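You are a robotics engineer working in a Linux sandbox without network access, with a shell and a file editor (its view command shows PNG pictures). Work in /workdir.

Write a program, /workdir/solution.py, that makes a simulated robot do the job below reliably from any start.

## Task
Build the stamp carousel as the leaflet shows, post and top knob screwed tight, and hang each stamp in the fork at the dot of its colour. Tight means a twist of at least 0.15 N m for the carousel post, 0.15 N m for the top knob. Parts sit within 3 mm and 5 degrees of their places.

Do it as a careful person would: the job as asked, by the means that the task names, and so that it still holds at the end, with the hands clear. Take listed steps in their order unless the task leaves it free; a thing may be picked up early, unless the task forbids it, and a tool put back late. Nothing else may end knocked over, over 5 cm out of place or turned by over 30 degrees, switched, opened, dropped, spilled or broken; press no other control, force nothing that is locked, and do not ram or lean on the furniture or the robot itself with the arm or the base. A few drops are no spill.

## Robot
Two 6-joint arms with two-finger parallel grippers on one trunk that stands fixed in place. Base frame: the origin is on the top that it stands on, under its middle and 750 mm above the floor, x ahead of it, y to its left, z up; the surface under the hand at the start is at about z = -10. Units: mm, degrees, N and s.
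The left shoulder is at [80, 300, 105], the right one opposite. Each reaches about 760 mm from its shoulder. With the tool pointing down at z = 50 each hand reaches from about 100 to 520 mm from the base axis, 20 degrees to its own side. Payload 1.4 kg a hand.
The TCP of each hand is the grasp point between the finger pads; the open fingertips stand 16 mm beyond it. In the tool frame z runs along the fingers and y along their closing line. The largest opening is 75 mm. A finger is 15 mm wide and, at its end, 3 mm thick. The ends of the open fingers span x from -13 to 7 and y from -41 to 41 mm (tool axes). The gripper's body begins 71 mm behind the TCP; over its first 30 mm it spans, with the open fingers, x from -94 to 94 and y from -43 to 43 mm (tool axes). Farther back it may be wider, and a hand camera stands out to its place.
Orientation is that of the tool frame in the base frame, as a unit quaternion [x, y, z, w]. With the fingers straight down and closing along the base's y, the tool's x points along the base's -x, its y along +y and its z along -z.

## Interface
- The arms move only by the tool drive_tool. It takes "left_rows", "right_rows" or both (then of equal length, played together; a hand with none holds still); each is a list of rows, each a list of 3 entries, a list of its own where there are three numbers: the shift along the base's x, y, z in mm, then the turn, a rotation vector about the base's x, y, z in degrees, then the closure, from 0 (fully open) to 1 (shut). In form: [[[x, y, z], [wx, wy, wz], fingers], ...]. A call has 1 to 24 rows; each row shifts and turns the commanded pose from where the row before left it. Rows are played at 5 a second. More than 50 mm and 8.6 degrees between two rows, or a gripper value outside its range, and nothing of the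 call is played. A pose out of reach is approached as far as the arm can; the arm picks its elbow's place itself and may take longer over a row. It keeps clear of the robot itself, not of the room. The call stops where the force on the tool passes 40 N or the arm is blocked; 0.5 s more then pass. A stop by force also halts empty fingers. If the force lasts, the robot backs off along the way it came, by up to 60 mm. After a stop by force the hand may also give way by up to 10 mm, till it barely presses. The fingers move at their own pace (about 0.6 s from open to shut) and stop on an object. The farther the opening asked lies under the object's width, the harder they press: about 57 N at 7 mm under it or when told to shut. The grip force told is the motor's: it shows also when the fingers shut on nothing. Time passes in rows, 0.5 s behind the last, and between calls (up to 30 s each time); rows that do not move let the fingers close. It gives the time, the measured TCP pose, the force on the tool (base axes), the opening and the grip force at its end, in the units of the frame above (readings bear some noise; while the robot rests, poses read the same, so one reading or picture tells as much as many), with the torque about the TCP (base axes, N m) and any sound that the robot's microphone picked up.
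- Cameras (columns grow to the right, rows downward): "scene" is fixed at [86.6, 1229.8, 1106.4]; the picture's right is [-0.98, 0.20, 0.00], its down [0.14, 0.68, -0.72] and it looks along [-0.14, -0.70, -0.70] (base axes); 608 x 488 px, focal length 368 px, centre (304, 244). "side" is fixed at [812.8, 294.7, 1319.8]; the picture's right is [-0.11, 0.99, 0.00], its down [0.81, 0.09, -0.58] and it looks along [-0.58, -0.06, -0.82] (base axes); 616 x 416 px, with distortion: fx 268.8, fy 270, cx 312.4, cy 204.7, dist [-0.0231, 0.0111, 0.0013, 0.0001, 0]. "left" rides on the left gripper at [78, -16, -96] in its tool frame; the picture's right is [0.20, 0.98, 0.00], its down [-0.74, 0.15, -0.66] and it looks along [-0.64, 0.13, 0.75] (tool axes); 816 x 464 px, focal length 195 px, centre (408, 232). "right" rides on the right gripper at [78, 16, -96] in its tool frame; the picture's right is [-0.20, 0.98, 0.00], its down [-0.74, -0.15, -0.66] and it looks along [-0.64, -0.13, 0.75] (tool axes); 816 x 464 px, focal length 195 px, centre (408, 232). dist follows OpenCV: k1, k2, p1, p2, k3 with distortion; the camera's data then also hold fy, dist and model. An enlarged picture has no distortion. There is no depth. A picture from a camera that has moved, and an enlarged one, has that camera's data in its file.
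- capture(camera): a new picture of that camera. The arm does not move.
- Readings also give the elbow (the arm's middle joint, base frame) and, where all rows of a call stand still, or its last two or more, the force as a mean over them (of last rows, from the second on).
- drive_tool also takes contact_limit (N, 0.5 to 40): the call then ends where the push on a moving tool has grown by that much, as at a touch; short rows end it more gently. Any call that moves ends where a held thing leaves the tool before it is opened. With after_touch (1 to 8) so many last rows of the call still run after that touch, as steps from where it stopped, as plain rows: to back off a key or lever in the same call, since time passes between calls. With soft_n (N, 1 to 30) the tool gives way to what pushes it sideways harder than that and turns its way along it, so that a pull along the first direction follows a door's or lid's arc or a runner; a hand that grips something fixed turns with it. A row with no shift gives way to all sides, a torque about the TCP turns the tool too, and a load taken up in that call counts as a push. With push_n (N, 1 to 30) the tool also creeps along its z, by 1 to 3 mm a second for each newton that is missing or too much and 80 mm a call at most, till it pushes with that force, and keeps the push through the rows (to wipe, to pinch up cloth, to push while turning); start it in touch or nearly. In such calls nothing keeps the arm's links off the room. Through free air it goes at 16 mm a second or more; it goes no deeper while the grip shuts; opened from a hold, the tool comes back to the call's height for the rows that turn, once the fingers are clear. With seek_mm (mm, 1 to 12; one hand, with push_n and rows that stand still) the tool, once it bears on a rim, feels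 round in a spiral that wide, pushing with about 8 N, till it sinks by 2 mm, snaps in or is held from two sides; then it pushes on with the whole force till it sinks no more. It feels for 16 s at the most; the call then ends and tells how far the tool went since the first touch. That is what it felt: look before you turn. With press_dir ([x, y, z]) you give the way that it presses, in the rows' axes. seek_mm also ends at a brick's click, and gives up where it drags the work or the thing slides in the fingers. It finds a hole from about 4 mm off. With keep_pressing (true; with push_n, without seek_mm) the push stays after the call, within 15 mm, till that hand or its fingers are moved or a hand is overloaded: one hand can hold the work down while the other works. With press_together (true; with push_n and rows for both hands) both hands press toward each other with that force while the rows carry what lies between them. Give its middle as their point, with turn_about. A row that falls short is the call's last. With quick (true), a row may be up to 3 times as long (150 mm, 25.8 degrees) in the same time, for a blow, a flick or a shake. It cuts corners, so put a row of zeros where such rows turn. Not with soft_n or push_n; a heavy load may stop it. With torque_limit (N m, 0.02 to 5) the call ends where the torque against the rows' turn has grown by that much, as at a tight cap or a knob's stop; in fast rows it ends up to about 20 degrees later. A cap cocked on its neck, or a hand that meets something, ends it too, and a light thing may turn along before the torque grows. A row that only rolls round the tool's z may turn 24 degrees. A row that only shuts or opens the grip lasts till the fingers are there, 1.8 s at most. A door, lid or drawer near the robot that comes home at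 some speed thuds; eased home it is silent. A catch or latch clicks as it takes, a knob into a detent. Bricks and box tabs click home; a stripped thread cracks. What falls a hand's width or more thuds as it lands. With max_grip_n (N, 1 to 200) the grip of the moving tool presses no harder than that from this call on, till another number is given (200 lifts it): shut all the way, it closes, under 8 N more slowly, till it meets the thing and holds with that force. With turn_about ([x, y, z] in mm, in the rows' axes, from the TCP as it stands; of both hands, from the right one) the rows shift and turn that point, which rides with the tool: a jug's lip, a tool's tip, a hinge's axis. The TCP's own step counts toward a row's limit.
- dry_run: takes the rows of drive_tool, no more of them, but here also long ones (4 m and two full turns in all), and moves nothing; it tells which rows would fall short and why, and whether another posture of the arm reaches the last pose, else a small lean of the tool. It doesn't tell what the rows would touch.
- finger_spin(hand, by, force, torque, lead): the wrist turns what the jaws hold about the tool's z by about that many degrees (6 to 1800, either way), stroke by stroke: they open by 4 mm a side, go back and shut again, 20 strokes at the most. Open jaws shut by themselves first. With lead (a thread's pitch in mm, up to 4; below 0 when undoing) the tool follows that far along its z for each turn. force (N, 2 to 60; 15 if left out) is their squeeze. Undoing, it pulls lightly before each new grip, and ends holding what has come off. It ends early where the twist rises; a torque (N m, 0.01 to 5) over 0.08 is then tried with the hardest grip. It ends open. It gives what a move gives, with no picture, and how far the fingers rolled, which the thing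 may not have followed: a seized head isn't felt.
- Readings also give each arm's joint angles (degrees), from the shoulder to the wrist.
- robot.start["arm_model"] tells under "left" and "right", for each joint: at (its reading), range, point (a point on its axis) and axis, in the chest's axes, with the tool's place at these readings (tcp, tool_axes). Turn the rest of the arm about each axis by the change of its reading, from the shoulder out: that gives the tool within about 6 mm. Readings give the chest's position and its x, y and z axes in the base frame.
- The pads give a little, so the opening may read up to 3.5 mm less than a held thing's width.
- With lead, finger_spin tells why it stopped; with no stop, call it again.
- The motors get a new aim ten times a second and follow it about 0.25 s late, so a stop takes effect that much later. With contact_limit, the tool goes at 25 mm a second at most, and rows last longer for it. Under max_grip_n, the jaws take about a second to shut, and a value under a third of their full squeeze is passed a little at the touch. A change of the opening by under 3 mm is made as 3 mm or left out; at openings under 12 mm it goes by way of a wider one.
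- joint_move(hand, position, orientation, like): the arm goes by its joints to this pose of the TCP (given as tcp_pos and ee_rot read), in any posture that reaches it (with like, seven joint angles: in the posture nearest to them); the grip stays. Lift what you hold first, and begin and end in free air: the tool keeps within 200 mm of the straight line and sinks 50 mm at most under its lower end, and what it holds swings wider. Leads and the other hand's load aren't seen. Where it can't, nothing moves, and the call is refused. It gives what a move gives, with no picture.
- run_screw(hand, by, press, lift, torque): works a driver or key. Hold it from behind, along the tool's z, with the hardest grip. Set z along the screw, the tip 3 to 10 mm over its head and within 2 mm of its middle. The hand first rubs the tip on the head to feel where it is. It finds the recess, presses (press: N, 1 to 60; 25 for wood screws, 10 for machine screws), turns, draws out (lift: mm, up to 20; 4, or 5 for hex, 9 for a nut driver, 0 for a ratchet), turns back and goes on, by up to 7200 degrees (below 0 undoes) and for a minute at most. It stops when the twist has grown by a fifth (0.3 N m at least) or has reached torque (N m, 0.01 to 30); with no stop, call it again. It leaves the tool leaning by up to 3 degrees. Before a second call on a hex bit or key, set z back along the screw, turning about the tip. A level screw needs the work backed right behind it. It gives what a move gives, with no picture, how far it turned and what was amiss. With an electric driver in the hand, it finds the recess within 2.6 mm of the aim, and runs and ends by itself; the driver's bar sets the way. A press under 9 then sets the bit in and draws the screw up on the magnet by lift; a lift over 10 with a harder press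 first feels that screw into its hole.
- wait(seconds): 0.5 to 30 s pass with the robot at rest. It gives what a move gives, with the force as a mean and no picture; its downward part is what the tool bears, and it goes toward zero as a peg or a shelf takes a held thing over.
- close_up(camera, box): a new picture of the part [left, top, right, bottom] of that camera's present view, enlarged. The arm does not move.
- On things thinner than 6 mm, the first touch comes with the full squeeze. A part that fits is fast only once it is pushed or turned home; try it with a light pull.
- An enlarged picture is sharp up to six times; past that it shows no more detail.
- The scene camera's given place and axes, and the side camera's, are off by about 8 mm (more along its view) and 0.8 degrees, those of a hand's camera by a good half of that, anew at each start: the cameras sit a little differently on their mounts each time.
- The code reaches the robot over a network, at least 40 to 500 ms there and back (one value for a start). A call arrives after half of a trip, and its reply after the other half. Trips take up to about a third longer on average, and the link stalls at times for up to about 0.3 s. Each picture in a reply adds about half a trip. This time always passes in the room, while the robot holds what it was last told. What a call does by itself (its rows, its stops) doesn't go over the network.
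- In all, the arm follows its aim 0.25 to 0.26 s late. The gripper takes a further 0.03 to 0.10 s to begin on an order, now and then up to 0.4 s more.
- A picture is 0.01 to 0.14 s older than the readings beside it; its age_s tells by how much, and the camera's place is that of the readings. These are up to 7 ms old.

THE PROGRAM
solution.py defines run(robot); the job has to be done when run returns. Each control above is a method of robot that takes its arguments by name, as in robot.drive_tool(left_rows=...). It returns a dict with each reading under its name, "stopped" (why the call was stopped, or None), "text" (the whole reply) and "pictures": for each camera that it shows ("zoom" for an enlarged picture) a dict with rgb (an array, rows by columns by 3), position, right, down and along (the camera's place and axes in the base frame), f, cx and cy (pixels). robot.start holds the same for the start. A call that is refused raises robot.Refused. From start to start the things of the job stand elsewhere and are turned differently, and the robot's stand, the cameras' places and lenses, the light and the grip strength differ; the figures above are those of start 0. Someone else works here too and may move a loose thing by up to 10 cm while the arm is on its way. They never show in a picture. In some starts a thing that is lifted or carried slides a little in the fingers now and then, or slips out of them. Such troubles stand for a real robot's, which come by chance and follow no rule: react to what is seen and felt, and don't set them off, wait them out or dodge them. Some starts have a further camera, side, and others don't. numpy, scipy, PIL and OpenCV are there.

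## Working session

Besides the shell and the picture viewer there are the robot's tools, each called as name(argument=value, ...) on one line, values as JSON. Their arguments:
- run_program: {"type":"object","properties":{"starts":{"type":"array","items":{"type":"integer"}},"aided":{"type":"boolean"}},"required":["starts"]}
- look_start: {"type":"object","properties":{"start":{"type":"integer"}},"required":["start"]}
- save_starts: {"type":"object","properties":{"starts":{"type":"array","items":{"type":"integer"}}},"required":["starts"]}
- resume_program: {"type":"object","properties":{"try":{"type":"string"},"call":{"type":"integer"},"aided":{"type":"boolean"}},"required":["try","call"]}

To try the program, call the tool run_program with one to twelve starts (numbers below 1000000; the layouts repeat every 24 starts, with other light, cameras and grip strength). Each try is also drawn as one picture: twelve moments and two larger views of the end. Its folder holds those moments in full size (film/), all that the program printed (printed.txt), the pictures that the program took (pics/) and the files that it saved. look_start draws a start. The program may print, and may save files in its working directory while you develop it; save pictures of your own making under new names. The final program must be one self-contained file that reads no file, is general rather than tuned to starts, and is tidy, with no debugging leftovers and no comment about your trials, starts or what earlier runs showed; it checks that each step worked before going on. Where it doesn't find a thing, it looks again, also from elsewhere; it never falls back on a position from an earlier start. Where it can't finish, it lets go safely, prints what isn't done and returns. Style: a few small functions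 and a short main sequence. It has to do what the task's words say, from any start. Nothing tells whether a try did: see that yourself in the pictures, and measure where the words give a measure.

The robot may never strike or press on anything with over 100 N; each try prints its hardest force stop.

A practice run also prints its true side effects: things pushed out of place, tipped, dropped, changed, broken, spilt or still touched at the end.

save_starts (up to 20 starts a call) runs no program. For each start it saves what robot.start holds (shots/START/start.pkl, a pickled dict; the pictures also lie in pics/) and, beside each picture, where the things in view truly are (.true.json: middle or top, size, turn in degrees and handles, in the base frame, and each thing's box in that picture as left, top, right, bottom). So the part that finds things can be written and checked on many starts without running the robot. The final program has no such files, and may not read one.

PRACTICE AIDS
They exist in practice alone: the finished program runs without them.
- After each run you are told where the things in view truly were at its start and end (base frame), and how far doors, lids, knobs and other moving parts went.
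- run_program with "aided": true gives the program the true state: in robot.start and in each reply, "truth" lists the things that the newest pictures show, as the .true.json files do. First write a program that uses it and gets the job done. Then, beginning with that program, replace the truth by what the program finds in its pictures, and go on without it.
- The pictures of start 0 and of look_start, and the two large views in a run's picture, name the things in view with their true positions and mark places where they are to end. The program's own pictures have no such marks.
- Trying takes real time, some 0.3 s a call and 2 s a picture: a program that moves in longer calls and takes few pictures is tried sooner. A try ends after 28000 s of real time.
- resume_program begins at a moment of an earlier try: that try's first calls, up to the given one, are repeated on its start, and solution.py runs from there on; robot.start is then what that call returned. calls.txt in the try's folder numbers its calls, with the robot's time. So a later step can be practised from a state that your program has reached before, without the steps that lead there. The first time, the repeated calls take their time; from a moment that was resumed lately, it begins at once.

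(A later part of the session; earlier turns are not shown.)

```bash
cd /workdir && cat src/35_calib.py src/40_plan.py src/50_survey.py
```

```text
# ---------------------------------------------------------------- calibration

class Fingers(Box):
    """The outline of the open fingers, which ties the camera to the tool."""

    def __init__(self, view):
        super().__init__((-25, -50, -22), (6, 50, 16), view.tool)
        self.outline = np.array([(-24.3, .3, -5), (-5.7, 0, 16), (5.7, 0, 16), (5.7, 2.8, 16),
                                 (5.75, 7.6, -10.8), (5.9, 12.1, -22)]) + view.gap / 2 * EY

    def holds(self, points):
        return np.zeros(points.shape[:-1], bool)

    def edges(self, eye, step):
        return [segments(self.outline * (1, side, 1), step) for side in (-1, 1)]


class Sighting:
    """A fitted pose as the camera saw it, with weights for how sure each direction is."""

    def __init__(self, view, body, information, floor):
        self.body, self.state, self.seen = body, view.state, inv(view.T) @ body.T
        into_camera = np.kron(np.eye(2), view.T[:3, :3].T)
        doubt = into_camera @ inv(information + 1e-6 * np.eye(6)) @ into_camera.T
        self.weights = inv(np.linalg.cholesky(doubt + np.diag(np.repeat(floor, 3) ** 2)))

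    def misfit(self, expected):
        return self.weights @ twist_between(self.seen, expected)


def calibrate(arm, fingers, sightings, loose):
    """Finds the arm's errors, and the places of the loose landmarks, that explain the sightings."""
    states = [np.array(column) for column in zip(*(s.state for s in sightings))]
    starts = [body.T for body in loose]

    def misfits(x):
        arm.calibration = USUAL + SPREAD * x[:30].reshape(5, 6)
        for body, start, (dx, dy, turn) in zip(loose, starts, x[30:].reshape(-1, 3)):
            body.T = nudged(start, np.array([dx, dy, 0, 0, 0, turn * isinstance(body, Wheel)]))
        from_cameras = inv(arm.tool_at(*states) @ arm.camera) if sightings else []
        misses = [s.misfit(T @ s.body.T) for s, T in zip(sightings, from_cameras)]
        return np.concatenate([x[:30], x[30:] / 50, fingers.misfit(inv(arm.camera)),
                               *(miss / (1 + miss @ miss / 15) ** .35 for miss in misses)])

    guess = np.r_[((arm.calibration - USUAL) / (SPREAD + 1e-9)).ravel(), np.zeros(3 * len(loose))]
    misfits(least_squares(misfits, guess + 1e-3, ftol=1e-3, max_nfev=25, x_scale=1e3).x)


def sight_fingers(arm):
    view = View(arm, apply(arm.tool, (0, 0, 2)), 62)
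    view.free[3:-3, 3:-3] = 2
    fingers = Fingers(view)
    search(fingers, [view], [view.tool], 10, 1.2, heights=np.arange(-12, 13, 2))
    share, information = fit(fingers, [view], (5, 5, 5, .5, .5, .5), reach=1.5)
    return Sighting(view, fingers, information * (share > .4), (.1, .05))


def warmth(rgb):
    return (rgb[..., 0] - rgb[..., 2]) / (rgb[..., 0] + rgb[..., 2] + 30)


def spot_wheel(wheel, view, places):
    """Puts the wheel at the place where its ring of dots shows best. Gives a score up to 1."""
    places = places[view.shows(places) | view.shows(places + 30 * EX) | view.shows(places + 30 * EY)]
    if not len(places):
        return 0
    rings = [view.project(places[:, None] + Wheel.PLATE * EZ + r * heading(9 * np.arange(40))) for r in (43, 56)]
    ratio = np.log((sample(view.image, rings[0]) + 12) / (sample(view.image, rings[1]) + 12))
    scores = sum(np.roll((1 - norm(ratio - np.log((np.float32(rgb) + 12) / 142))).clip(0), -5 * k, 1)
                 for k, rgb in enumerate(COLOURS.values())) / 8
    place, turn = np.unravel_index(scores.argmax(), scores.shape)
    wheel.T = turned(EZ, 9 * turn, places[place])
    return scores.max()


def spot_foot(foot, view, places):
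    """Puts the foot at the place where a grey disc shows best on the wood. Gives a score up to 1."""
    places = places[norm(places[:, :2]) > 130]
    rings = [view.project(places[:, None] + 7 * EZ + r * heading(15 * np.arange(24))) for r in (25, 52, 72)]
    core, inner, outer = (warmth(sample(view.image, ring)) for ring in rings)
    steps = np.clip((outer - np.maximum(core, inner)) / .18, -1, 1)
    scores = (steps * (sample(view.free, rings[1]) > 1) * (sample(view.free, rings[2]) > 1)).mean(1)
    foot.T = pose(places[scores > scores.max() - .04].mean(0))
    return scores.max()


def sight_landmark(arm, whole, body, spot):
    """Finds the wheel or the foot in a whole view and measures it in an enlarged one."""
    known, level = body.T, BOARD if spot is spot_wheel else 0
    if known is None:
        places = grid(np.arange(120, 760, 5), np.arange(-330, 560, 5), [level])
    else:
        places = known[:3, 3] + grid(np.arange(-50, 51, 4), np.arange(-50, 51, 4), [0])
    sighting = None
    if spot(body, whole, places) > .4 and whole.shows(circle(body.T[:3, 3], 55, 15)[0]).mean() > .7:
        view = View(arm, body.T[:3, 3], 2 * body.radius + 40)
        search(body, [view], [body.T], 18, 3, heights=np.arange(-20, 21, 5))
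        share, information = fit(body, [view], (30, 30, 30, 6, 6, 6 if level else .01), reach=4)
        if share > .45:
            sighting = Sighting(view, body, information, (.5, .15))
            if known is None:
                known = turned(EZ, bearing(body.T[:3, 0]), (*body.T[:2, 3], level))
    body.T = known
    return sighting


# ---------------------------------------------------------------- planning

TILTS = np.array([-90, -70, -55, -40, -25, -12, 0, 8, 16, 24, 32, 40, 48, 55, 62, 70, 80, 90, 105, 120])
TURNS = np.arange(0, 360, 15)
LINK_BALLS = [(1, (0, 0, 150), 40), (1, (0, 0, 205), 40), (2, (0, 0, 0), 52), (2, (60, 0, 55), 42),
              (2, (120, 0, 60), 38), (2, (180, 0, 60), 38), (3, (0, 0, 0), 45), (3, (60, 0, 35), 45),
              (4, (0, 0, 0), 42), (5, (45, 0, 0), 40), (6, (45, 0, -118), 20)]


class Cell:
    """The robot's arms and what is known of the things round them."""

    def __init__(self, robot):
        self.arms = [Arm(robot, "left"), Arm(robot, "right")]
        self.parts, self.handled = make_parts(), None
        self.foot, self.wheel = self.parts["foot"], self.parts["wheel"]
        self.desk, self.boards, self.walls = Board(4000, 4000, np.eye(4)), [], []
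        self.fixtures = [pillar([(58, 0), (58, 60), (48, 60), (48, 130), (32, 130), (32, 900)], np.eye(4))]
        for T in pose([(60, 300, 0), (60, -300, 0)]):
            self.fixtures += [Box((-40, -104, 0), (40, 104, 24), T), pillar([(65, 0), (65, 148)], T)]

    def bodies(self, *without):
        placed = [part for part in self.parts.values() if part.T is not None and part not in without]
        return placed + self.fixtures + self.walls + self.boards + [self.desk]

    def stack(self, *kinds):
        return [part for part in self.parts.values() if part.mounted and type(part) in kinds]

    def loose(self):
        return [part for part in self.parts.values() if not part.mounted and part.T is not None]

    def other(self, arm):
        return self.arms[arm is self.arms[0]]


def pillar(profile, T):
    body = Part("pillar", profile)
    body.T = T
    return body


def hand_balls(arm, gap):
    balls = [(*arm.camera[:3, 3] + (10, 0, -11), 23)]
    balls += [(x, y, -84, 18) for x in (-78, -44, -10) for y in (-36, 0, 36)]
    for z in (14.5, 9, 2, -7, -18, -33, -52):
        back, front, thick = (np.interp(-z, -FINGER[:, 0], column) for column in FINGER.T[1:])
        balls += [(x, side * (gap + thick) / 2, z, thick / 2) for side in (-1, 1)
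                  for x in np.linspace(back + .7 * thick, front - thick / 2, 4)]
    return np.array(balls)


def arm_balls(arm, q, gap=None, load=None):
    """Centres and radii of balls that fill the arm, for each row of angles; finer if given a gap."""
    frames = [arm.mount @ T for T in links(q)]
    centres = np.stack([frames[link][..., :3, :] @ (*at, 1) for link, at, _ in LINK_BALLS], -2)
    radii = np.array([r for _, _, r in LINK_BALLS], float)
    balls = np.array([(-44, 0, -70, 80), (-10, 0, -15, 55)]) if gap is None else hand_balls(arm, gap)
    if load:
        balls = np.vstack([balls, np.insert(apply(load.in_hand, load.outline()[::2]), 3, 1, 1)])
    carried = np.insert(balls[:, :3], 3, 1, 1) @ frames[6][..., :3, :].swapaxes(-1, -2)
    return np.concatenate([centres, carried], -2), np.r_[radii, balls[:, 3]]


def berthed(arm, margin):
    centres, radii = arm_balls(arm, arm.berth)
    return Balls(centres, np.maximum(radii, 45) + margin)


def clearance(cell, arm, q, gap, bodies, travelling=False):
    """The least distance, up to 25 mm, from the arm to the bodies and the other arm, for each row of angles."""
    centres, radii = arm_balls(arm, q, gap, travelling and arm.load)
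    room, radii = np.full(centres.shape[:-1], 25.), np.broadcast_to(radii, centres.shape[:-1])
    for body in bodies + [berthed(cell.other(arm), 20)]:
        local = apply(inv(body.T), centres)
        near = norm(local - local.clip(*body.bounds)) < radii + 25
        if near.any():
            distance = (body.distance(local[near]) - radii[near]) * (1 if travelling else body.leeway)
            room[near] = np.minimum(room[near], distance)
    return room.min(-1)


def travel(cell, arm, goal):
    """Takes the arm to the goal angles by the shortest detour that keeps clear."""
    start, best, other = arm.q, None, cell.other(arm)
    if abs(other.q - other.berth).max() > 8 and goal is not arm.berth:
        travel(cell, other, other.berth)
    gap, bodies = max(arm.gap, arm.opening), cell.bodies(arm.load)
    ends = np.minimum(clearance(cell, arm, np.array([start, goal]), gap, bodies, True) - 2, 14)
    needed = np.interp(np.arange(48), [0, 9, 38, 47], [ends[0], 14, 14, ends[1]])
    lifts = grid((0, 10, 22, 45), (0, 15, 35)) @ [(0, 0, -1, 1, 0, 0), (0, -1, 1, 0, 0, 0)]
    for first, second in sorted(((a, b) for a in lifts for b in lifts), key=lambda ab: np.abs(ab).sum()):
        up, over = np.clip([start + first, goal + second], LOWEST, HIGHEST + arm.calibration[0].clip(max=0))
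        path = np.vstack([np.linspace(start, up, 9)[1:], np.linspace(up, over, 33)[1:], np.linspace(over, goal, 9)[1:]])
        way = np.r_[0, np.cumsum(norm(np.diff(path, axis=0)) + 1e-6)]
        path = resampled(path, 47, way)
        lack = (needed - clearance(cell, arm, path, gap, bodies, True)).max()
        if best is None or lack < best[0]:
            best = lack, path
        if lack <= 0:
            break
    if best[0] > 10:
        raise Trouble("no free way for the arm")
    arm.bias, arm.haven = arm.bias / 2, None
    arm.follow(best[1], .8 if arm.load else 1.)
    arm.haven = arm.tool


def viewpoints(cell, place):
    """Brings an arm to look down at a place, from a new side each time."""
    swing, slant, roll = grid(np.arange(0, 360, 30), (10, 25, 40, 55), np.arange(0, 360, 45)).T
    back = np.maximum(150, (165 - place[2]) / np.cos(np.radians(slant)))
    tools = turned(EZ, swing, place) @ turned(EY, 180 - slant) @ lifted(turned(EZ, roll), -back)
    q = np.array([arm.solve(tools) for arm in cell.arms])
    sides = np.array([unit((tools @ arm.camera)[:, :3, 3] - place) for arm in cell.arms])
    costs = 8 * abs(sides[..., 2] - .76) + back / 150
    for arm, angles, cost in zip(cell.arms, q, costs):
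        cost += norm(angles - arm.q) / 200 + norm(place - arm.mount[:3, 3]) / 100
        cost[(arm.slack(angles) < 3) | (clearance(cell, arm, angles, None, cell.bodies(), True) < 10)] = np.inf
        cost += 0 if arm.ready else np.inf
    while np.isfinite(costs.min()):
        best = np.unravel_index(costs.argmin(), costs.shape)
        travel(cell, cell.arms[best[0]], q[best])
        yield cell.arms[best[0]]
        costs += 3 * (unit(sides[..., :2]) @ unit(sides[best][:2])) ** 2
        costs[best] = np.inf


def grasp(part, tilt, turn):
    """The tool's pose in a part's frame, tilted about the closing line and turned about the part's axis."""
    cos, sin = np.cos(np.radians(tilt)), abs(np.sin(np.radians(tilt)))
    overlap = 6 - 2 * sin ** 2
    height = part.pinch - 6 + overlap * cos + 5.7 * sin
    return turned(EZ, turn) @ lifted(turned(EY, 180 - tilt), height) @ lifted(np.eye(4), overlap - 16)


def backed(hold, part):
    """A grasp drawn back till the fingers are clear of the part."""
    beyond = (part.height - part.pinch) * hold[..., 2, 2] ** 2 + 14 * hold[..., 2, 0] ** 2
    return hold @ lifted(np.eye(4), -22 - beyond)


def grasp_costs(cell, part, way):
    """How awkward each arm, tilt and turn of the grasp is for a part that rests at way[0] and moves along way."""
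    grasps, ghost = grasp(part, TILTS[:, None], TURNS), copy.copy(part)
    tools = np.array([T @ grasps for T in way] + [way[0] @ backed(grasps, part)])
    costs, ghost.T = [], way[0]
    for arm in cell.arms:
        q = arm.solve(tools)
        spare, room = arm.slack(q).min(0), np.zeros(grasps.shape[:2])
        usable = (spare > 0) & (np.ptp(q[..., 5], axis=0) < 90) & (tools[0, ..., 2, 2] < -.3) & arm.ready
        if usable.any():
            room[usable] = np.minimum(
                clearance(cell, arm, q[[0, -1]][:, usable], part.width + 12, cell.bodies(part) + [ghost]).min(0),
                clearance(cell, arm, q[:-1, usable], part.width, cell.bodies(part)).min(0))
        strain = (TILTS[:, None] / 25) ** 2 + (q[0, ..., 4] / 40) ** 2 + (q[0, ..., 5] / 120) ** 2
        strain = strain + sum(8 * np.exp(-(norm(q[0] - angles) / 35) ** 2) for angles in arm.shunned)
        costs.append(np.where(room > 1.5, strain + 25 / room.clip(1) + 12 / (spare.clip(0) + 1.5), np.inf))
    return np.array(costs)


def clockwise_room(usable):
    """For each grasp, the degrees that it can turn on clockwise."""
    ahead = np.cumprod([np.roll(usable, k, -1) for k in range(len(TURNS))], 0)
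    return (ahead.sum(0) - 1) * TURNS[1]


def pairings(taking, leaving):
    """The costs of carrying a part, by the spin about its axis that it is left with, arm, tilt and turn."""
    return np.array([taking + np.roll(leaving, -spin, -1) for spin in range(len(TURNS))])


def cheapest(cell, costs):
    """The spin, arm, tilt and turn of the cheapest pairing."""
    if np.isinf(costs.min()):
        raise Trouble("no grasp within reach")
    spin, arm, tilt, turn = np.unravel_index(costs.argmin(), costs.shape)
    return turned(EZ, TURNS[spin]), cell.arms[arm], TILTS[tilt], TURNS[turn]


def lifting(T):
    return [T, lifted(T, 28)]


def free_spots(cell, part, radius):
    """Level places in the open, well apart from each other; the handiest for a part first."""
    places, foot = grid(np.arange(90, 600, 15), np.arange(-520, 560, 15), [0]), cell.foot.T[:3, 3]
    outside, *rims = (board.beside(places) for board in [cell.desk] + cell.boards)
    places[:, 2] = BOARD * (np.min(rims, 0) < 0)
    room = np.min([body.room(places + z * EZ) for z in (5, 45, 80)
                   for body in cell.bodies(part) if not isinstance(body, Board)], 0)
    cramped = np.min([norm(places - foot)] + [norm((places - arm.mount[:3, 3])[:, :2]) for arm in cell.arms], 0) < 170
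    costs = norm(places - foot) + norm(places - part.middle) / 2 - 3 * room.clip(max=radius + 60) + 300 * cramped
    costs[np.min([room - 16, *np.abs(rims) - 6, -outside - 70], 0) < radius] = np.inf
    while np.isfinite(costs.min()):
        place = places[costs.argmin()]
        costs[norm(places - place) < 55] = np.inf
        yield pose(place)


def laid(part, T, spot):
    """A part's pose when it is turned like T and rests with its middle over a spot."""
    lowest = apply(T, part.outline())[:, 2].min()
    return spot @ pose(-np.r_[apply(T, part.height / 2 * EZ)[:2], lowest]) @ T


# ---------------------------------------------------------------- survey

# Joint angles for looking round with the left hand drawn in; the right arm mirrors them.
LOOKOUTS = np.array([(0, 5, -5, 85, -20, 20), (5, 0, 10, 75, -30, -100), (-20, -10, 20, 75, -25, -110),
                     (-35, 0, 0, 85, -25, -45), (-50, -10, 5, 80, 20, -25), (-60, -5, 5, 85, 5, -15),
                     (-60, 10, 5, 85, 30, 70), (-25, 0, 10, 75, 25, 85), (-10, -10, 15, 80, -10, 15)], float)
RAISED = LOOKOUTS + (0, -22, -5, 0, 0, 0)
PARKED = np.array([0., -20, 15, 65, 0, 0])


def tour(cell, arm, lookouts):
    """Takes a whole view from each lookout that the arm can get to."""
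    for q in lookouts * (1 if arm.name == "left" else (-1, 1, 1, 1, -1, -1)) + arm.calibration[0]:
        if clearance(cell, arm, q, WIDE_OPEN, cell.bodies(), True) > 14:
            travel(cell, arm, q)
            yield View(arm)


def look_round(cell, arm):
    """Calibrates an arm and its camera's colours on the wheel and the foot. Gives the whole views taken."""
    landmarks = {cell.wheel: spot_wheel, cell.foot: spot_foot}
    loose = [body for body in landmarks if body.T is None]
    views, sightings, fingers = [], [], None
    for lookouts in (LOOKOUTS, RAISED):
        for view in tour(cell, arm, lookouts):
            views.append(view)
            fingers = fingers or sight_fingers(arm)
            sightings += filter(None, [sight_landmark(arm, view, *entry) for entry in landmarks.items()])
            calibrate(arm, fingers, sightings, [body for body in loose if body.T is not None])
        if len(sightings) > 3 and all(body.T is not None for body in landmarks):
            break
    else:
        raise Trouble("cannot make out the wheel and the foot")
    arm.ready, arm.berth = True, PARKED
    for view in views:
        view.locate()
    grey = apply(cell.wheel.T, circle(Wheel.PLATE * EZ, 56, 9)[0])
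    gain = 130 / np.ma.median(colours_at(views, grey), (0, 1)).filled(130)
    arm.balance = arm.balance * gain
    for view in views:
        view.image *= gain
    return views


def colours_at(views, places):
    """The colour that each view shows at each place, masked where it shows none."""
    pixels = [view.project(places) for view in views]
    hidden = np.array([sample(view.free, uv) < 2 for view, uv in zip(views, pixels)])
    return np.ma.array([sample(view.image, uv) for view, uv in zip(views, pixels)], mask=np.stack(3 * [hidden], -1))


def find_desk(cell, views):
    """Finds the outline of the wooden top. The two edges with most light behind them lie along walls."""
    places = grid(np.arange(-500, 1300, 12), np.arange(-1200, 1200, 12), [0]).reshape(150, 200, 3)
    colours = np.ma.median(colours_at(views, places), 0).filled(0)
    patches = ndimage.label(ndimage.binary_opening(warmth(colours) > .125, iterations=2))[0]
    wood = patches == np.bincount(patches[patches > 0]).argmax()
    middle, size, turn = cv2.minAreaRect(places[wood][:, :2].astype(np.float32))
    cell.desk = Board(*size, turned(EZ, turn, (*middle, 0)))
    edges = [cell.desk.T @ turned(EZ, 90 * side) @ pose(size[side % 2] / 2 * EX) for side in range(4)]
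    behind = grid((25, 40), np.linspace(-.4, .4, 30) * min(size), [0])
    edges.sort(key=lambda edge: np.percentile(np.r_[0, colours_at(views, apply(edge, behind)).compressed()], 20))
    cell.walls = [Box((0, -2000, 0), (500, 2000, 2000), edge) for edge in edges[2:]]


def find_furnishings(cell, views):
    """Finds the boards and the leaflet, which are laid out along the desk, starting from the wheel."""
    layout = cell.wheel.T @ turned(EZ, 90)
    cell.boards = [Board(230, 270, pose((20, -25, 0))), Board(150, 250, pose((475, -40, 0)))]
    leaflet = Leaflet(turned(EX, -26.7, (260, 150, -BOARD)))
    for body, radius in zip(cell.boards + [leaflet], (50, 100, 130)):
        body.T = layout @ body.T
        best = sorted(views, key=lambda view: -len(view.edges(body)[0]))[:4]
        search(body, best, nudged(body.T, grid(*5 * [[0]], np.arange(-15, 16, 3))), radius, 9)
        fit(body, best, (20, 20, 1, .5, .5, 5), reach=8)
    cell.fixtures.append(leaflet)
```

```bash
cd /workdir && cat src/55_find.py src/60_skills.py
```

```text
# ---------------------------------------------------------------- finding the small parts

WOOD = 143, 116, 80


def votes(colours, rgb):
    """The share of the views that show a colour, for each place."""
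    shown = ~colours.mask[..., 0]
    return sum(likeness(seen, rgb) * sure for seen, sure in zip(colours.data, shown)) / (shown.sum(0) + 1)


def patches(cell, places, own, wood):
    """The free places of a grid where a colour makes a small patch, best amid wood; the clearest first."""
    ring = abs(norm(grid(*2 * [np.arange(-5, 6)])) - 5).reshape(11, 11, 1) < .6
    own_round, wood_round = (ndimage.convolve(share, ring / ring.sum()) for share in (own, wood))
    strength = (ndimage.gaussian_filter(own, (1, 1, 0)) - own_round) * (wood_round + .25)
    places, strength = places[strength > .06], strength[strength > .06]
    strength *= np.all([body.room(places) > 2 for body in cell.bodies()], 0)
    strength *= (cell.desk.beside(places) < -10) & (norm((places - cell.foot.middle)[:, :2]) > 18)
    while strength.any():
        place = places[strength.argmax()]
        strength[norm(places - place) < 30] = 0
        yield place


def resting_poses(cell, part, place):
    """For each way that a part may rest with its colour at a place, the poses that it may be swung to."""
    column = np.linspace(place * (1, 1, 0), place, 50)
    ground = column[np.any([body.room(column) <= 0 for body in cell.bodies()], 0)][-1]
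    level = ground[2] <= BOARD + 2 and min(abs(board.beside(place)) for board in cell.boards) > 2.2 * part.radius
    for rest in part.rests:
        rest = laid(part, rest, np.eye(4))
        core, propped = apply(rest, part.core), 0 < lean(rest) < 45
        if core[:, 2].min() - 16 < place[2] - ground[2] < core[:, 2].max() + 20 and not (propped and level):
            swings = np.arange(0, 360 if lean(rest) else 180 if isinstance(part, Stamp) else 1, 12)
            yield turned(EZ, swings, ground) @ pose(-core.mean(0) * (1, 1, 0)) @ rest


def try_pose(part, views, guess, others):
    """Fits a part in each view by itself, from a guess. Gives a score, up to about 2, and the poses."""
    scores, poses, tilt = [], [], 4 if lean(guess) > 1 else .7
    for view in views:
        share = track(part, view, [([guess], max(12, part.height / 3.3))], (3, 3, 3, tilt, tilt, 8), others)
        scores.append(share + search(part, [view], [part.T], 0, 1, others) - tilt / 40)
        poses.append(part.T)
    return np.mean(scores), poses[np.argmax(scores)], poses


def label_vote(view, stamp, T):
    """Above zero where a view puts the lettering on the -y side of a stamp at T, below zero on the other."""
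    stamp.T = T
    facing = unit(apply(inv(T), view.eye) - 10 * EZ)[1]
    strip = apply(T, grid(np.arange(-13, 13, .5), [10.2 * np.sign(facing)], (8, 10, 12)))
    shade = np.log(sample(view.image, view.project(strip[view.shows(strip, [stamp])])).mean(1) + 12)
    if len(shade) < 60:
        return 0
    lettering = np.clip(np.median(abs(shade[6:] - shade[:-6])) / .04 - 1, -1, 2)
    return -np.sign(facing) * max(0, abs(facing) - .2) * lettering


def examine(cell, part, place):
    """The pose of the part, if that is what rests at a place; else None."""
    ghost, views, others, reach = copy.copy(part), [], cell.loose() + cell.stack(Wheel), max(12, part.height / 3.3)
    ways = list(resting_poses(cell, part, place))
    for arm in islice(viewpoints(cell, place), 4 * bool(ways)):
        views = views[-1:] + [View(arm, place, 50 + 1.3 * part.height)]
        if len(views) < 2:
            continue
        guesses = [T for poses in ways for T in sorted(
            poses, key=lambda T: sum(search(ghost, [view], [T], reach, 3) for view in views))[-3:]]
        score, T, poses = max((try_pose(ghost, views, T, others) for T in guesses), key=lambda tried: tried[0])
        side = sum(map(label_vote, views, 2 * [ghost], poses)) if isinstance(part, Stamp) else 1
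        if score < .8:
            break
        if score > 1.05 and abs(side) > .05:
            search(ghost, views, [T @ turned(EZ, 180 * (side < 0))], 10, 2, others, np.arange(-8, 9, 2))
            return ghost.T
    return None


def find_parts(cell, views):
    """Looks for the small parts whose places are not known; the tall ones first, whose ends look like others."""
    span = np.arange(-650, 650, 5)
    places = apply(cell.desk.T, grid(span, span, (12, 20, 56, 90))).reshape(len(span), len(span), -1, 3)
    places = places if cell.wheel.mounted else places[:, :, :-1]
    colours = colours_at(views, places)
    wood = votes(colours, WOOD)
    for part in sorted(cell.parts.values(), key=lambda part: -part.height):
        if part.T is None:
            found = (examine(cell, part, place) for place in patches(cell, places, votes(colours, part.rgb), wood))
            part.T = next((T for T in islice(found, 6) if T is not None), None)


def survey(cell):
    """Calibrates the arms that are needed, and finds everything on the desk."""
    views = look_round(cell, cell.arms[0])
    cell.foot.mounted = True
    find_desk(cell, views)
    find_furnishings(cell, views)
    if min(board.T[1, 3] for board in cell.boards) < -150:
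        views += look_round(cell, cell.arms[1])
    find_parts(cell, views)


def search_desk(cell):
    """Looks for missing parts from above the carousel and the boards, and from the lookouts."""
    if any(part.T is None for part in cell.parts.values()):
        views = [View(arm) for body in [cell.foot] + cell.boards for arm in islice(viewpoints(cell, body.T[:3, 3]), 3)]
        find_parts(cell, views + [view for arm in cell.arms if arm.ready for view in tour(cell, arm, LOOKOUTS[::2])])


# ---------------------------------------------------------------- handling

CARRYING_GRIP = 40


def close_view(arm, part):
    return View(arm, part.middle, max(2 * part.radius, .8 * part.height) + 30)


def spins(part, angles):
    return turned(EZ, [0] if type(part) is Part else angles)


def refit(cell, arm, part):
    """Looks closely at a resting part and corrects its pose."""
    view, others, ghost = close_view(arm, part), cell.bodies(part), copy.copy(part)
    stages = [([part.T], 8), (part.T @ spins(part, np.arange(-18, 19, 6)), 16)]
    if track(ghost, view, stages, (5, 5, 2, 3, 3, 8), others) < .38:
        raise Trouble(f"the {part.name} is not where it was")
    part.T = ghost.T
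    if lean(part.T) < 4:
        part.T = aligned(part.T)
        fit(part, [view], (3, 3, 1, .3, .3, 4), others, 1)


def refit_stack(cell, arm):
    """Corrects the pose of what is built so far. The wheel may have spun, or tipped toward its stamps."""
    stand, wheel = Group(cell.stack(Part)), cell.wheel
    if wheel.mounted:
        group, view = Group(cell.stack(Wheel, Stamp)), View(arm, wheel.middle, 200)
        tilt = 3 if isinstance(cell.handled, Stamp) else .25
        tips = nudged(aligned(wheel.T), np.c_[np.zeros((9, 3)), np.r_[[0 * EZ], tilt * heading(45 * np.arange(8))]])
        stages = [([wheel.T], 3), (np.vstack(tips[:, None] @ spins(wheel, [-3, 0, 3])), 4),
                  (wheel.T @ spins(wheel, np.arange(-15, 16, 3)), 10)]
    else:
        group, view = stand, View(arm, cell.stack(Part)[:2][-1].middle, 140)
        tilt, stages = .25, [([stand.T], 8), ([stand.T], 16)]
    before = group.T
    if track(group, view, stages, (4, 4, 2, tilt, tilt, 3 if wheel.mounted else .01), cell.loose()) < .35:
        group.T = before
        raise Trouble("the carousel is not where it was")
    if wheel.mounted:
        stand.T = pose(wheel.T[:3, 3] - before[:3, 3]) @ stand.T


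def measure_load(cell, arm):
    """Looks at how the held part sits in the fingers, where it may have slid, swung or spun."""
    part, view = arm.load, close_view(arm, arm.load)
    swings = view.tool @ turned(EY, np.arange(-16, 17, 4), 10 * EZ) @ pose(-10 * EZ) @ part.in_hand
    spun = spins(part, np.arange(-12, 13, 4))
    stages = [(poses, 8) for poses in ([part.T], part.T @ spun, np.vstack(swings[:, None] @ spun))]
    share = track(part, view, stages, (2, 2, .5, 2, 6, 5), cell.stack(Wheel, Stamp), view.tool @ turned(EX, 90))
    if share < .3 or not arm.pinches(part):
        raise Trouble(f"the {part.name} has slipped")
    part.in_hand = inv(view.tool) @ part.T


def reach_for(cell, arm, part, hold):
    """Brings the open fingers round a part."""
    cell.handled, arm.opening = part, part.width + 16
    travel(cell, arm, arm.solve(part.T @ backed(hold, part)))
    if part.mounted:
        refit_stack(cell, arm)
    else:
        refit(cell, arm, part)
    arm.settle(part.T @ backed(hold, part), 2.5)
    arm.line(part.T @ hold @ pose(-3 * EZ))
    arm.settle(part.T @ hold, 2.2)


def clasp(cell, arm, part, hold):
    reach_for(cell, arm, part, hold)
    arm.grip(0, CARRYING_GRIP)
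    if not arm.pinches(part):
        raise Trouble(f"missed the {part.name}")
    arm.load, part.in_hand, part.mounted = part, inv(hold), False


def pick(cell, arm, part, hold):
    clasp(cell, arm, part, hold)
    arm.line(lifting(arm.tool)[-1])
    measure_load(cell, arm)


def hover(arm, T, tolerance=2):
    """Brings the held part to a nearby pose."""
    arm.settle(T @ inv(arm.load.in_hand), tolerance)


def lower(arm, T):
    """Eases the held part down, hopping aside where it catches. Tells whether it came to rest at the pose."""
    goal, hops = T @ inv(arm.load.in_hand), [pose(1.3 * side) for side in heading(np.array([0, 120, 240]))]
    aside, left = np.eye(4), arm.tool[2, 3] - goal[2, 3]
    while left > -4:
        arm.rock(aside @ lifted(goal, left - 7))
        before, left = left, arm.tool[2, 3] - goal[2, 3]
        if left > before - 3:
            if left < 2.7 or not hops:
                break
            aside = hops.pop()
            arm.rock(aside @ lifted(goal, left + 2))
            left += 1
    return -4 < left < 2.7


def release(arm, part):
    arm.load = None
    arm.grip(part.width + 12)
    arm.line(part.T @ backed(inv(part.T) @ arm.tool, part))


def put_down(cell, arm, T):
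    part = arm.load
    travel(cell, arm, arm.solve(lifting(T)[-1] @ inv(part.in_hand)))
    with suppress(Trouble):
        measure_load(cell, arm)
    hover(arm, lifted(T, 7), 3)
    lower(arm, T)
    part.T = T
    release(arm, part)
    refit(cell, arm, part)


def standing_options(cell, part, taking, leaving):
    for rank, spot in zip(range(12), free_spots(cell, part, part.radius)):
        there = grasp_costs(cell, part, lifting(spot))
        onward = pairings(there, there if leaving is None else leaving).min((1, 2, 3), keepdims=True).clip(max=99)
        onward = onward[-np.arange(len(TURNS))] if isinstance(part, Stamp) and leaving is not None else onward.min()
        yield pairings(taking, there) + onward + rank / 2, spot


def lying_options(cell, part, taking):
    for rank, spot in zip(range(4), free_spots(cell, part, part.height / 2)):
        upright = grasp_costs(cell, part, lifting(spot))
        for T in (laid(part, spot, swing) for swing in range(0, 360, 45)):
            there = grasp_costs(cell, part, lifting(T))
            yield (taking + there)[None] + min(pairings(there, upright).min(), 99) + rank / 2, T


def set_aside(cell, part, leaving=None):
    """Stands a part on a free spot, fit for the grasps of leaving; or at least lays it there more handily."""
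    taking = grasp_costs(cell, part, lifting(part.T))
    options = [(taking[None] + np.inf, None), *standing_options(cell, part, taking, leaving)]
    if lean(part.T) > 60:
        options += lying_options(cell, part, taking)
    costs, T = min(options, key=lambda option: option[0].min())
    spin, arm, tilt, turn = cheapest(cell, costs)
    pick(cell, arm, part, grasp(part, tilt, turn))
    put_down(cell, arm, T @ spin)


def clear_round(cell, point, radius, *staying):
    for part in cell.loose():
        if part not in staying and norm((part.middle - point)[:2]) < radius + part.radius:
            set_aside(cell, part)


def fetch(cell, part, way):
    """Carries a part to the far end of its way, changing grasp or arm if it must. Gives the arm and the spin."""
    for relays in range(4):
        leaving = grasp_costs(cell, part, way)
        if np.isinf(leaving.min()):
            break
        costs = pairings(grasp_costs(cell, part, lifting(part.T)), leaving)
        if isinstance(part, Stamp):
            costs[1:] = np.inf
        if costs.min() < 24 + 20 * relays:
            spin, arm, tilt, turn = cheapest(cell, costs)
            pick(cell, arm, part, grasp(part, tilt, turn))
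            travel(cell, arm, arm.solve(way[-1] @ spin @ inv(part.in_hand)))
            return arm, spin
        set_aside(cell, part, leaving)
    raise Trouble(f"no way to bring the {part.name} to its place")
```

```bash
cd /workdir && cat src/70_build.py src/80_main.py
```

```text
# ---------------------------------------------------------------- assembly

SEATS = {"post": 16, "collar": 68, "wheel": 79, "spacer": 98, "knob": 108}
THREADS = {"post": 4, "knob": 5}
TIGHT = .23
FORK, FORK_APPROACH = 68.3, 112


def stack_on(cell, part):
    """Lowers a part over the stud or the post."""
    foot, seat = cell.foot, SEATS[part.name] + THREADS.get(part.name, 0)
    tip = max(apply(below.T, below.height * EZ)[2] for below in cell.stack(Part)) - foot.T[2, 3]
    if isinstance(part, Wheel):
        clear_round(cell, foot.middle, part.radius + 10, part)
    arm, spin = fetch(cell, part, foot.T @ lifted(np.eye(4), [seat, tip + 22]))
    for above in (18, 6, 6, 6):
        measure_load(cell, arm)
        hover(arm, foot.T @ lifted(spin, tip + above))
        if not isinstance(part, Wheel):
            refit_stack(cell, arm)
        if above < 10 and lower(arm, foot.T @ lifted(spin, seat)):
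            break
    else:
        raise Trouble(f"the {part.name} does not go down")
    part.T, part.mounted = foot.T @ lifted(spin, seat), True
    release(arm, part)
    return arm


def screw(cell, part):
    """Spins a part down with a light grip, which slips at the seat, then tightens it with a firm one."""
    proud = np.clip(part.T[2, 3] - seat(cell, part)[2, 3], 0, THREADS[part.name])
    costs = grasp_costs(cell, part, [lifted(part.T, -proud), part.T])
    room = clockwise_room(costs < max(14, costs.min() + 8)).clip(max=195)
    costs = np.where(room >= 60, costs / 4 - room / 15, np.inf)
    sweep, (_, arm, tilt, turn) = room.flat[costs.argmin()], cheapest(cell, costs[None])
    hold, rubbing = grasp(part, tilt, turn), []
    reach_for(cell, arm, part, hold)

    def arc(start, end):
        angles = np.linspace(start, end, 25)[1:]
        return part.T @ lifted(turned(EZ, -angles), -angles / 150) @ hold

    for _ in range(0, 360 * (THREADS[part.name] + 4), sweep - 10):
        sunk = min(proud, sweep / 360)
        end = sweep - 20 * (proud - sunk < .5)
        arm.grip(0, max(8, 200 / part.width))
        if not arm.pinches(part):
            raise Trouble(f"missed the {part.name}")
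        arm.through(arc(0, end), 1)
        if end < sweep:
            rubbing.append(arm.twist)
            arm.grip(0)
            for end in range(end + 4, sweep + 1, 4):
                arm.through(arc(end - 4, end))
                twist = arm.twist - np.clip(np.median(rubbing), .08, .2)
                if twist > TIGHT:
                    part.T = seat(cell, part)
                    release(arm, part)
                    return arm
                if twist < .08:
                    break
        arm.grip(part.width + 14)
        part.T, proud = lifted(part.T, -sunk), proud - sunk
        arm.through(arc(end, 0), 2, quick=True)
        arm.rock(part.T @ hold)
    raise Trouble(f"the {part.name} does not tighten")


def fork(cell, stamp, out=FORK, above=0):
    """A stamp's pose at the fork of its colour, label outward."""
    facing = cell.wheel.T @ turned(EZ, 45 * list(COLOURS).index(stamp.colour))
    return facing @ turned(EZ, 90, (out, 0, Wheel.PLATE - Stamp.CHIN + above))


def steer(cell, arm, out, above, tolerance):
    """Brings the held stamp, by eye, to a place before its fork or in it."""
    stamp, chin = arm.load, pose(Stamp.CHIN * EZ)
    for _ in range(3):
        hover(arm, fork(cell, stamp, out, above))
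        refit_stack(cell, arm)
        measure_load(cell, arm)
        miss = twist_between(stamp.T @ chin, fork(cell, stamp, out, above) @ chin)
        if norm(miss * (1, 1, .4, .2, .2, .6)) < tolerance:
            break


def hang(cell, stamp):
    """Slides a stamp into its fork, or sets it straight if it hangs there already."""
    if stamp.mounted:
        _, arm, tilt, turn = cheapest(cell, grasp_costs(cell, stamp, [stamp.T])[None])
        clasp(cell, arm, stamp, grasp(stamp, tilt, turn))
    else:
        clear_round(cell, fork(cell, stamp, FORK_APPROACH)[:3, 3], stamp.radius + 8, stamp)
        arm, _ = fetch(cell, stamp, [fork(cell, stamp, *stage) for stage in ((FORK, 0), (FORK_APPROACH, 10))])
        steer(cell, arm, 102, 10, 2.5)
    steer(cell, arm, FORK + 1.5, 8, 4)
    steer(cell, arm, FORK, .5, 1.5)
    stamp.T, stamp.mounted = fork(cell, stamp), True
    release(arm, stamp)
    return arm


def seat(cell, part):
    return fork(cell, part) if isinstance(part, Stamp) else cell.foot.T @ pose(SEATS[part.name] * EZ)


def seat_error(cell, arm, part):
    """Looks for a part at its place on the carousel, and tells how far from it it is."""
    part.mounted = part is cell.wheel
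    refit_stack(cell, arm)
    if part.mounted:
        return 0
    part.T = place = seat(cell, part)
    others = [body for body in cell.parts.values() if body.mounted]
    part.mounted = track(part, close_view(arm, part), [([place], 6)], (3, 3, .3, .3, .3, 3), others) > .38
    error, part.T = norm(part.T[:3, 3] - place[:3, 3]), place
    return error if part.mounted else np.inf


def install(cell, part):
    """Puts a part in its place, screws it tight if it has a thread, and checks how it sits."""
    arm = None
    if isinstance(part, Stamp):
        arm = hang(cell, part)
    elif not part.mounted:
        arm = stack_on(cell, part)
    if part.name in THREADS:
        arm = screw(cell, part)
    if arm and seat_error(cell, arm, part) > 2.3:
        raise Trouble(f"the {part.name} does not sit right")


# ---------------------------------------------------------------- recovery

def leave_load(cell, arm):
    """Puts the held part down on a free spot, leaning as it is."""
    part = arm.load
    for spot in islice(free_spots(cell, part, max(part.radius, part.height / 2 * (lean(part.T) > 45))), 20):
        poses = laid(part, aligned(part.T) if lean(part.T) < 45 else part.T, spot @ turned(EZ, TURNS))
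        q = arm.solve(np.array(lifting(poses)) @ inv(part.in_hand))
        room = np.minimum(arm.slack(q), clearance(cell, arm, q, part.width + 12, cell.bodies(part))).min(0)
        if room.max() > 3:
            return put_down(cell, arm, poses[np.where(room > 3, norm(q[0] - arm.q), np.inf).argmin()])
    raise Trouble(f"no place to leave the {part.name}")


def free_hand(cell, arm):
    """Draws a hand back into the open, and puts down what it still holds."""
    if arm.load:
        arm.grip(0, CARRYING_GRIP)
        arm.load = arm.load if arm.pinches(arm.load) else None
    if not arm.load and not arm.opening:
        arm.grip(max(arm.gap, cell.handled.width) + 12)
    haven = lifted(arm.tool, 15) if arm.haven is None else arm.haven
    if norm(twist_between(arm.tool, haven)) > 4:
        arm.haven = None
        with suppress(Trouble):
            arm.line(lifted(arm.tool, max(0, haven[2, 3] - arm.tool[2, 3])))
            arm.line(haven)
        arm.command = None
    if arm.load:
        leave_load(cell, arm)


def respot(cell, group, spot, levels):
    """Finds the wheel or the foot again near where it was. Gives the arm that looks at it."""
    before = group.T
    places = before[:3, 3] * (1, 1, 0) + grid(*2 * [np.arange(-140, 141, 4)], levels)
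    for arm in islice(viewpoints(cell, before[:3, 3]), 4):
        if spot(group, View(arm), places) > .45:
            return next(viewpoints(cell, group.T[:3, 3]), arm)
        group.T = before
    raise Trouble(f"cannot find the {group.first.name}")


def relocate(cell):
    """Finds the wheel and the carousel again. Gives the arm that looks at the carousel."""
    wheel, stand = cell.wheel, Group(cell.stack(Part))
    arm = respot(cell, Group([wheel] + cell.stack(Stamp)), spot_wheel, (BOARD / 2, SEATS["wheel"]))
    wheel.mounted = wheel.T[2, 3] > BOARD
    if wheel.mounted:
        stand.T = pose(wheel.T[:3, 3] * (1, 1, 0))
    else:
        refit(cell, arm, wheel)
        arm = respot(cell, stand, spot_foot, [0])
    refit_stack(cell, arm)
    return arm


def recover(cell, part):
    """Frees the hands, and finds out anew where the carousel and the parts in doubt are."""
    try:
        for arm in cell.arms:
            free_hand(cell, arm)
    finally:
        for doubtful in {part, cell.handled} - {None, cell.wheel, *(arm.load for arm in cell.arms)}:
            if not doubtful.mounted:
                doubtful.T = None
    arm = relocate(cell)
    if part.mounted and seat_error(cell, arm, part) == np.inf:
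        part.T = None
    search_desk(cell)
    if part.T is None and seat_error(cell, relocate(cell), part) == np.inf:
        part.T = None
        raise Trouble(f"cannot find the {part.name}")


# ---------------------------------------------------------------- the job

HANGING_ORDER = ["yellow", "green", "blue", "red", "black", "orange", "white", "purple"]
TRIES = 5


def attempt(robot, cell, part):
    """Installs a part, starting afresh after each setback. Tells whether it worked."""
    for _ in range(TRIES):
        try:
            if cell.upset or part.T is None:
                recover(cell, part)
            cell.upset = False
            install(cell, part)
            return True
        except (Trouble, robot.Refused) as trouble:
            print(f"Setback with the {part.name}: {trouble}")
            cell.upset = True
            for arm in cell.arms:
                arm.shunned.append(arm.q)
    return False


def stand_clear(robot, cell):
    for arm in 2 * cell.arms:
        with suppress(Trouble, robot.Refused):
            free_hand(cell, arm)
            if abs(arm.q - arm.berth).max() > 8:
                travel(cell, arm, arm.berth)


def run(robot):
    cell = Cell(robot)
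    undone = [*SEATS, *(colour + " stamp" for colour in HANGING_ORDER)]
    try:
        survey(cell)
        search_desk(cell)
        for name in list(undone):
            if attempt(robot, cell, cell.parts[name]):
                undone.remove(name)
            elif name in SEATS:
                break
    except (Trouble, robot.Refused) as trouble:
        print(f"Cannot begin: {trouble}")
    stand_clear(robot, cell)
    print("Not done: " + ", ".join(undone) if undone else "The carousel is built and all stamps hang.")
```

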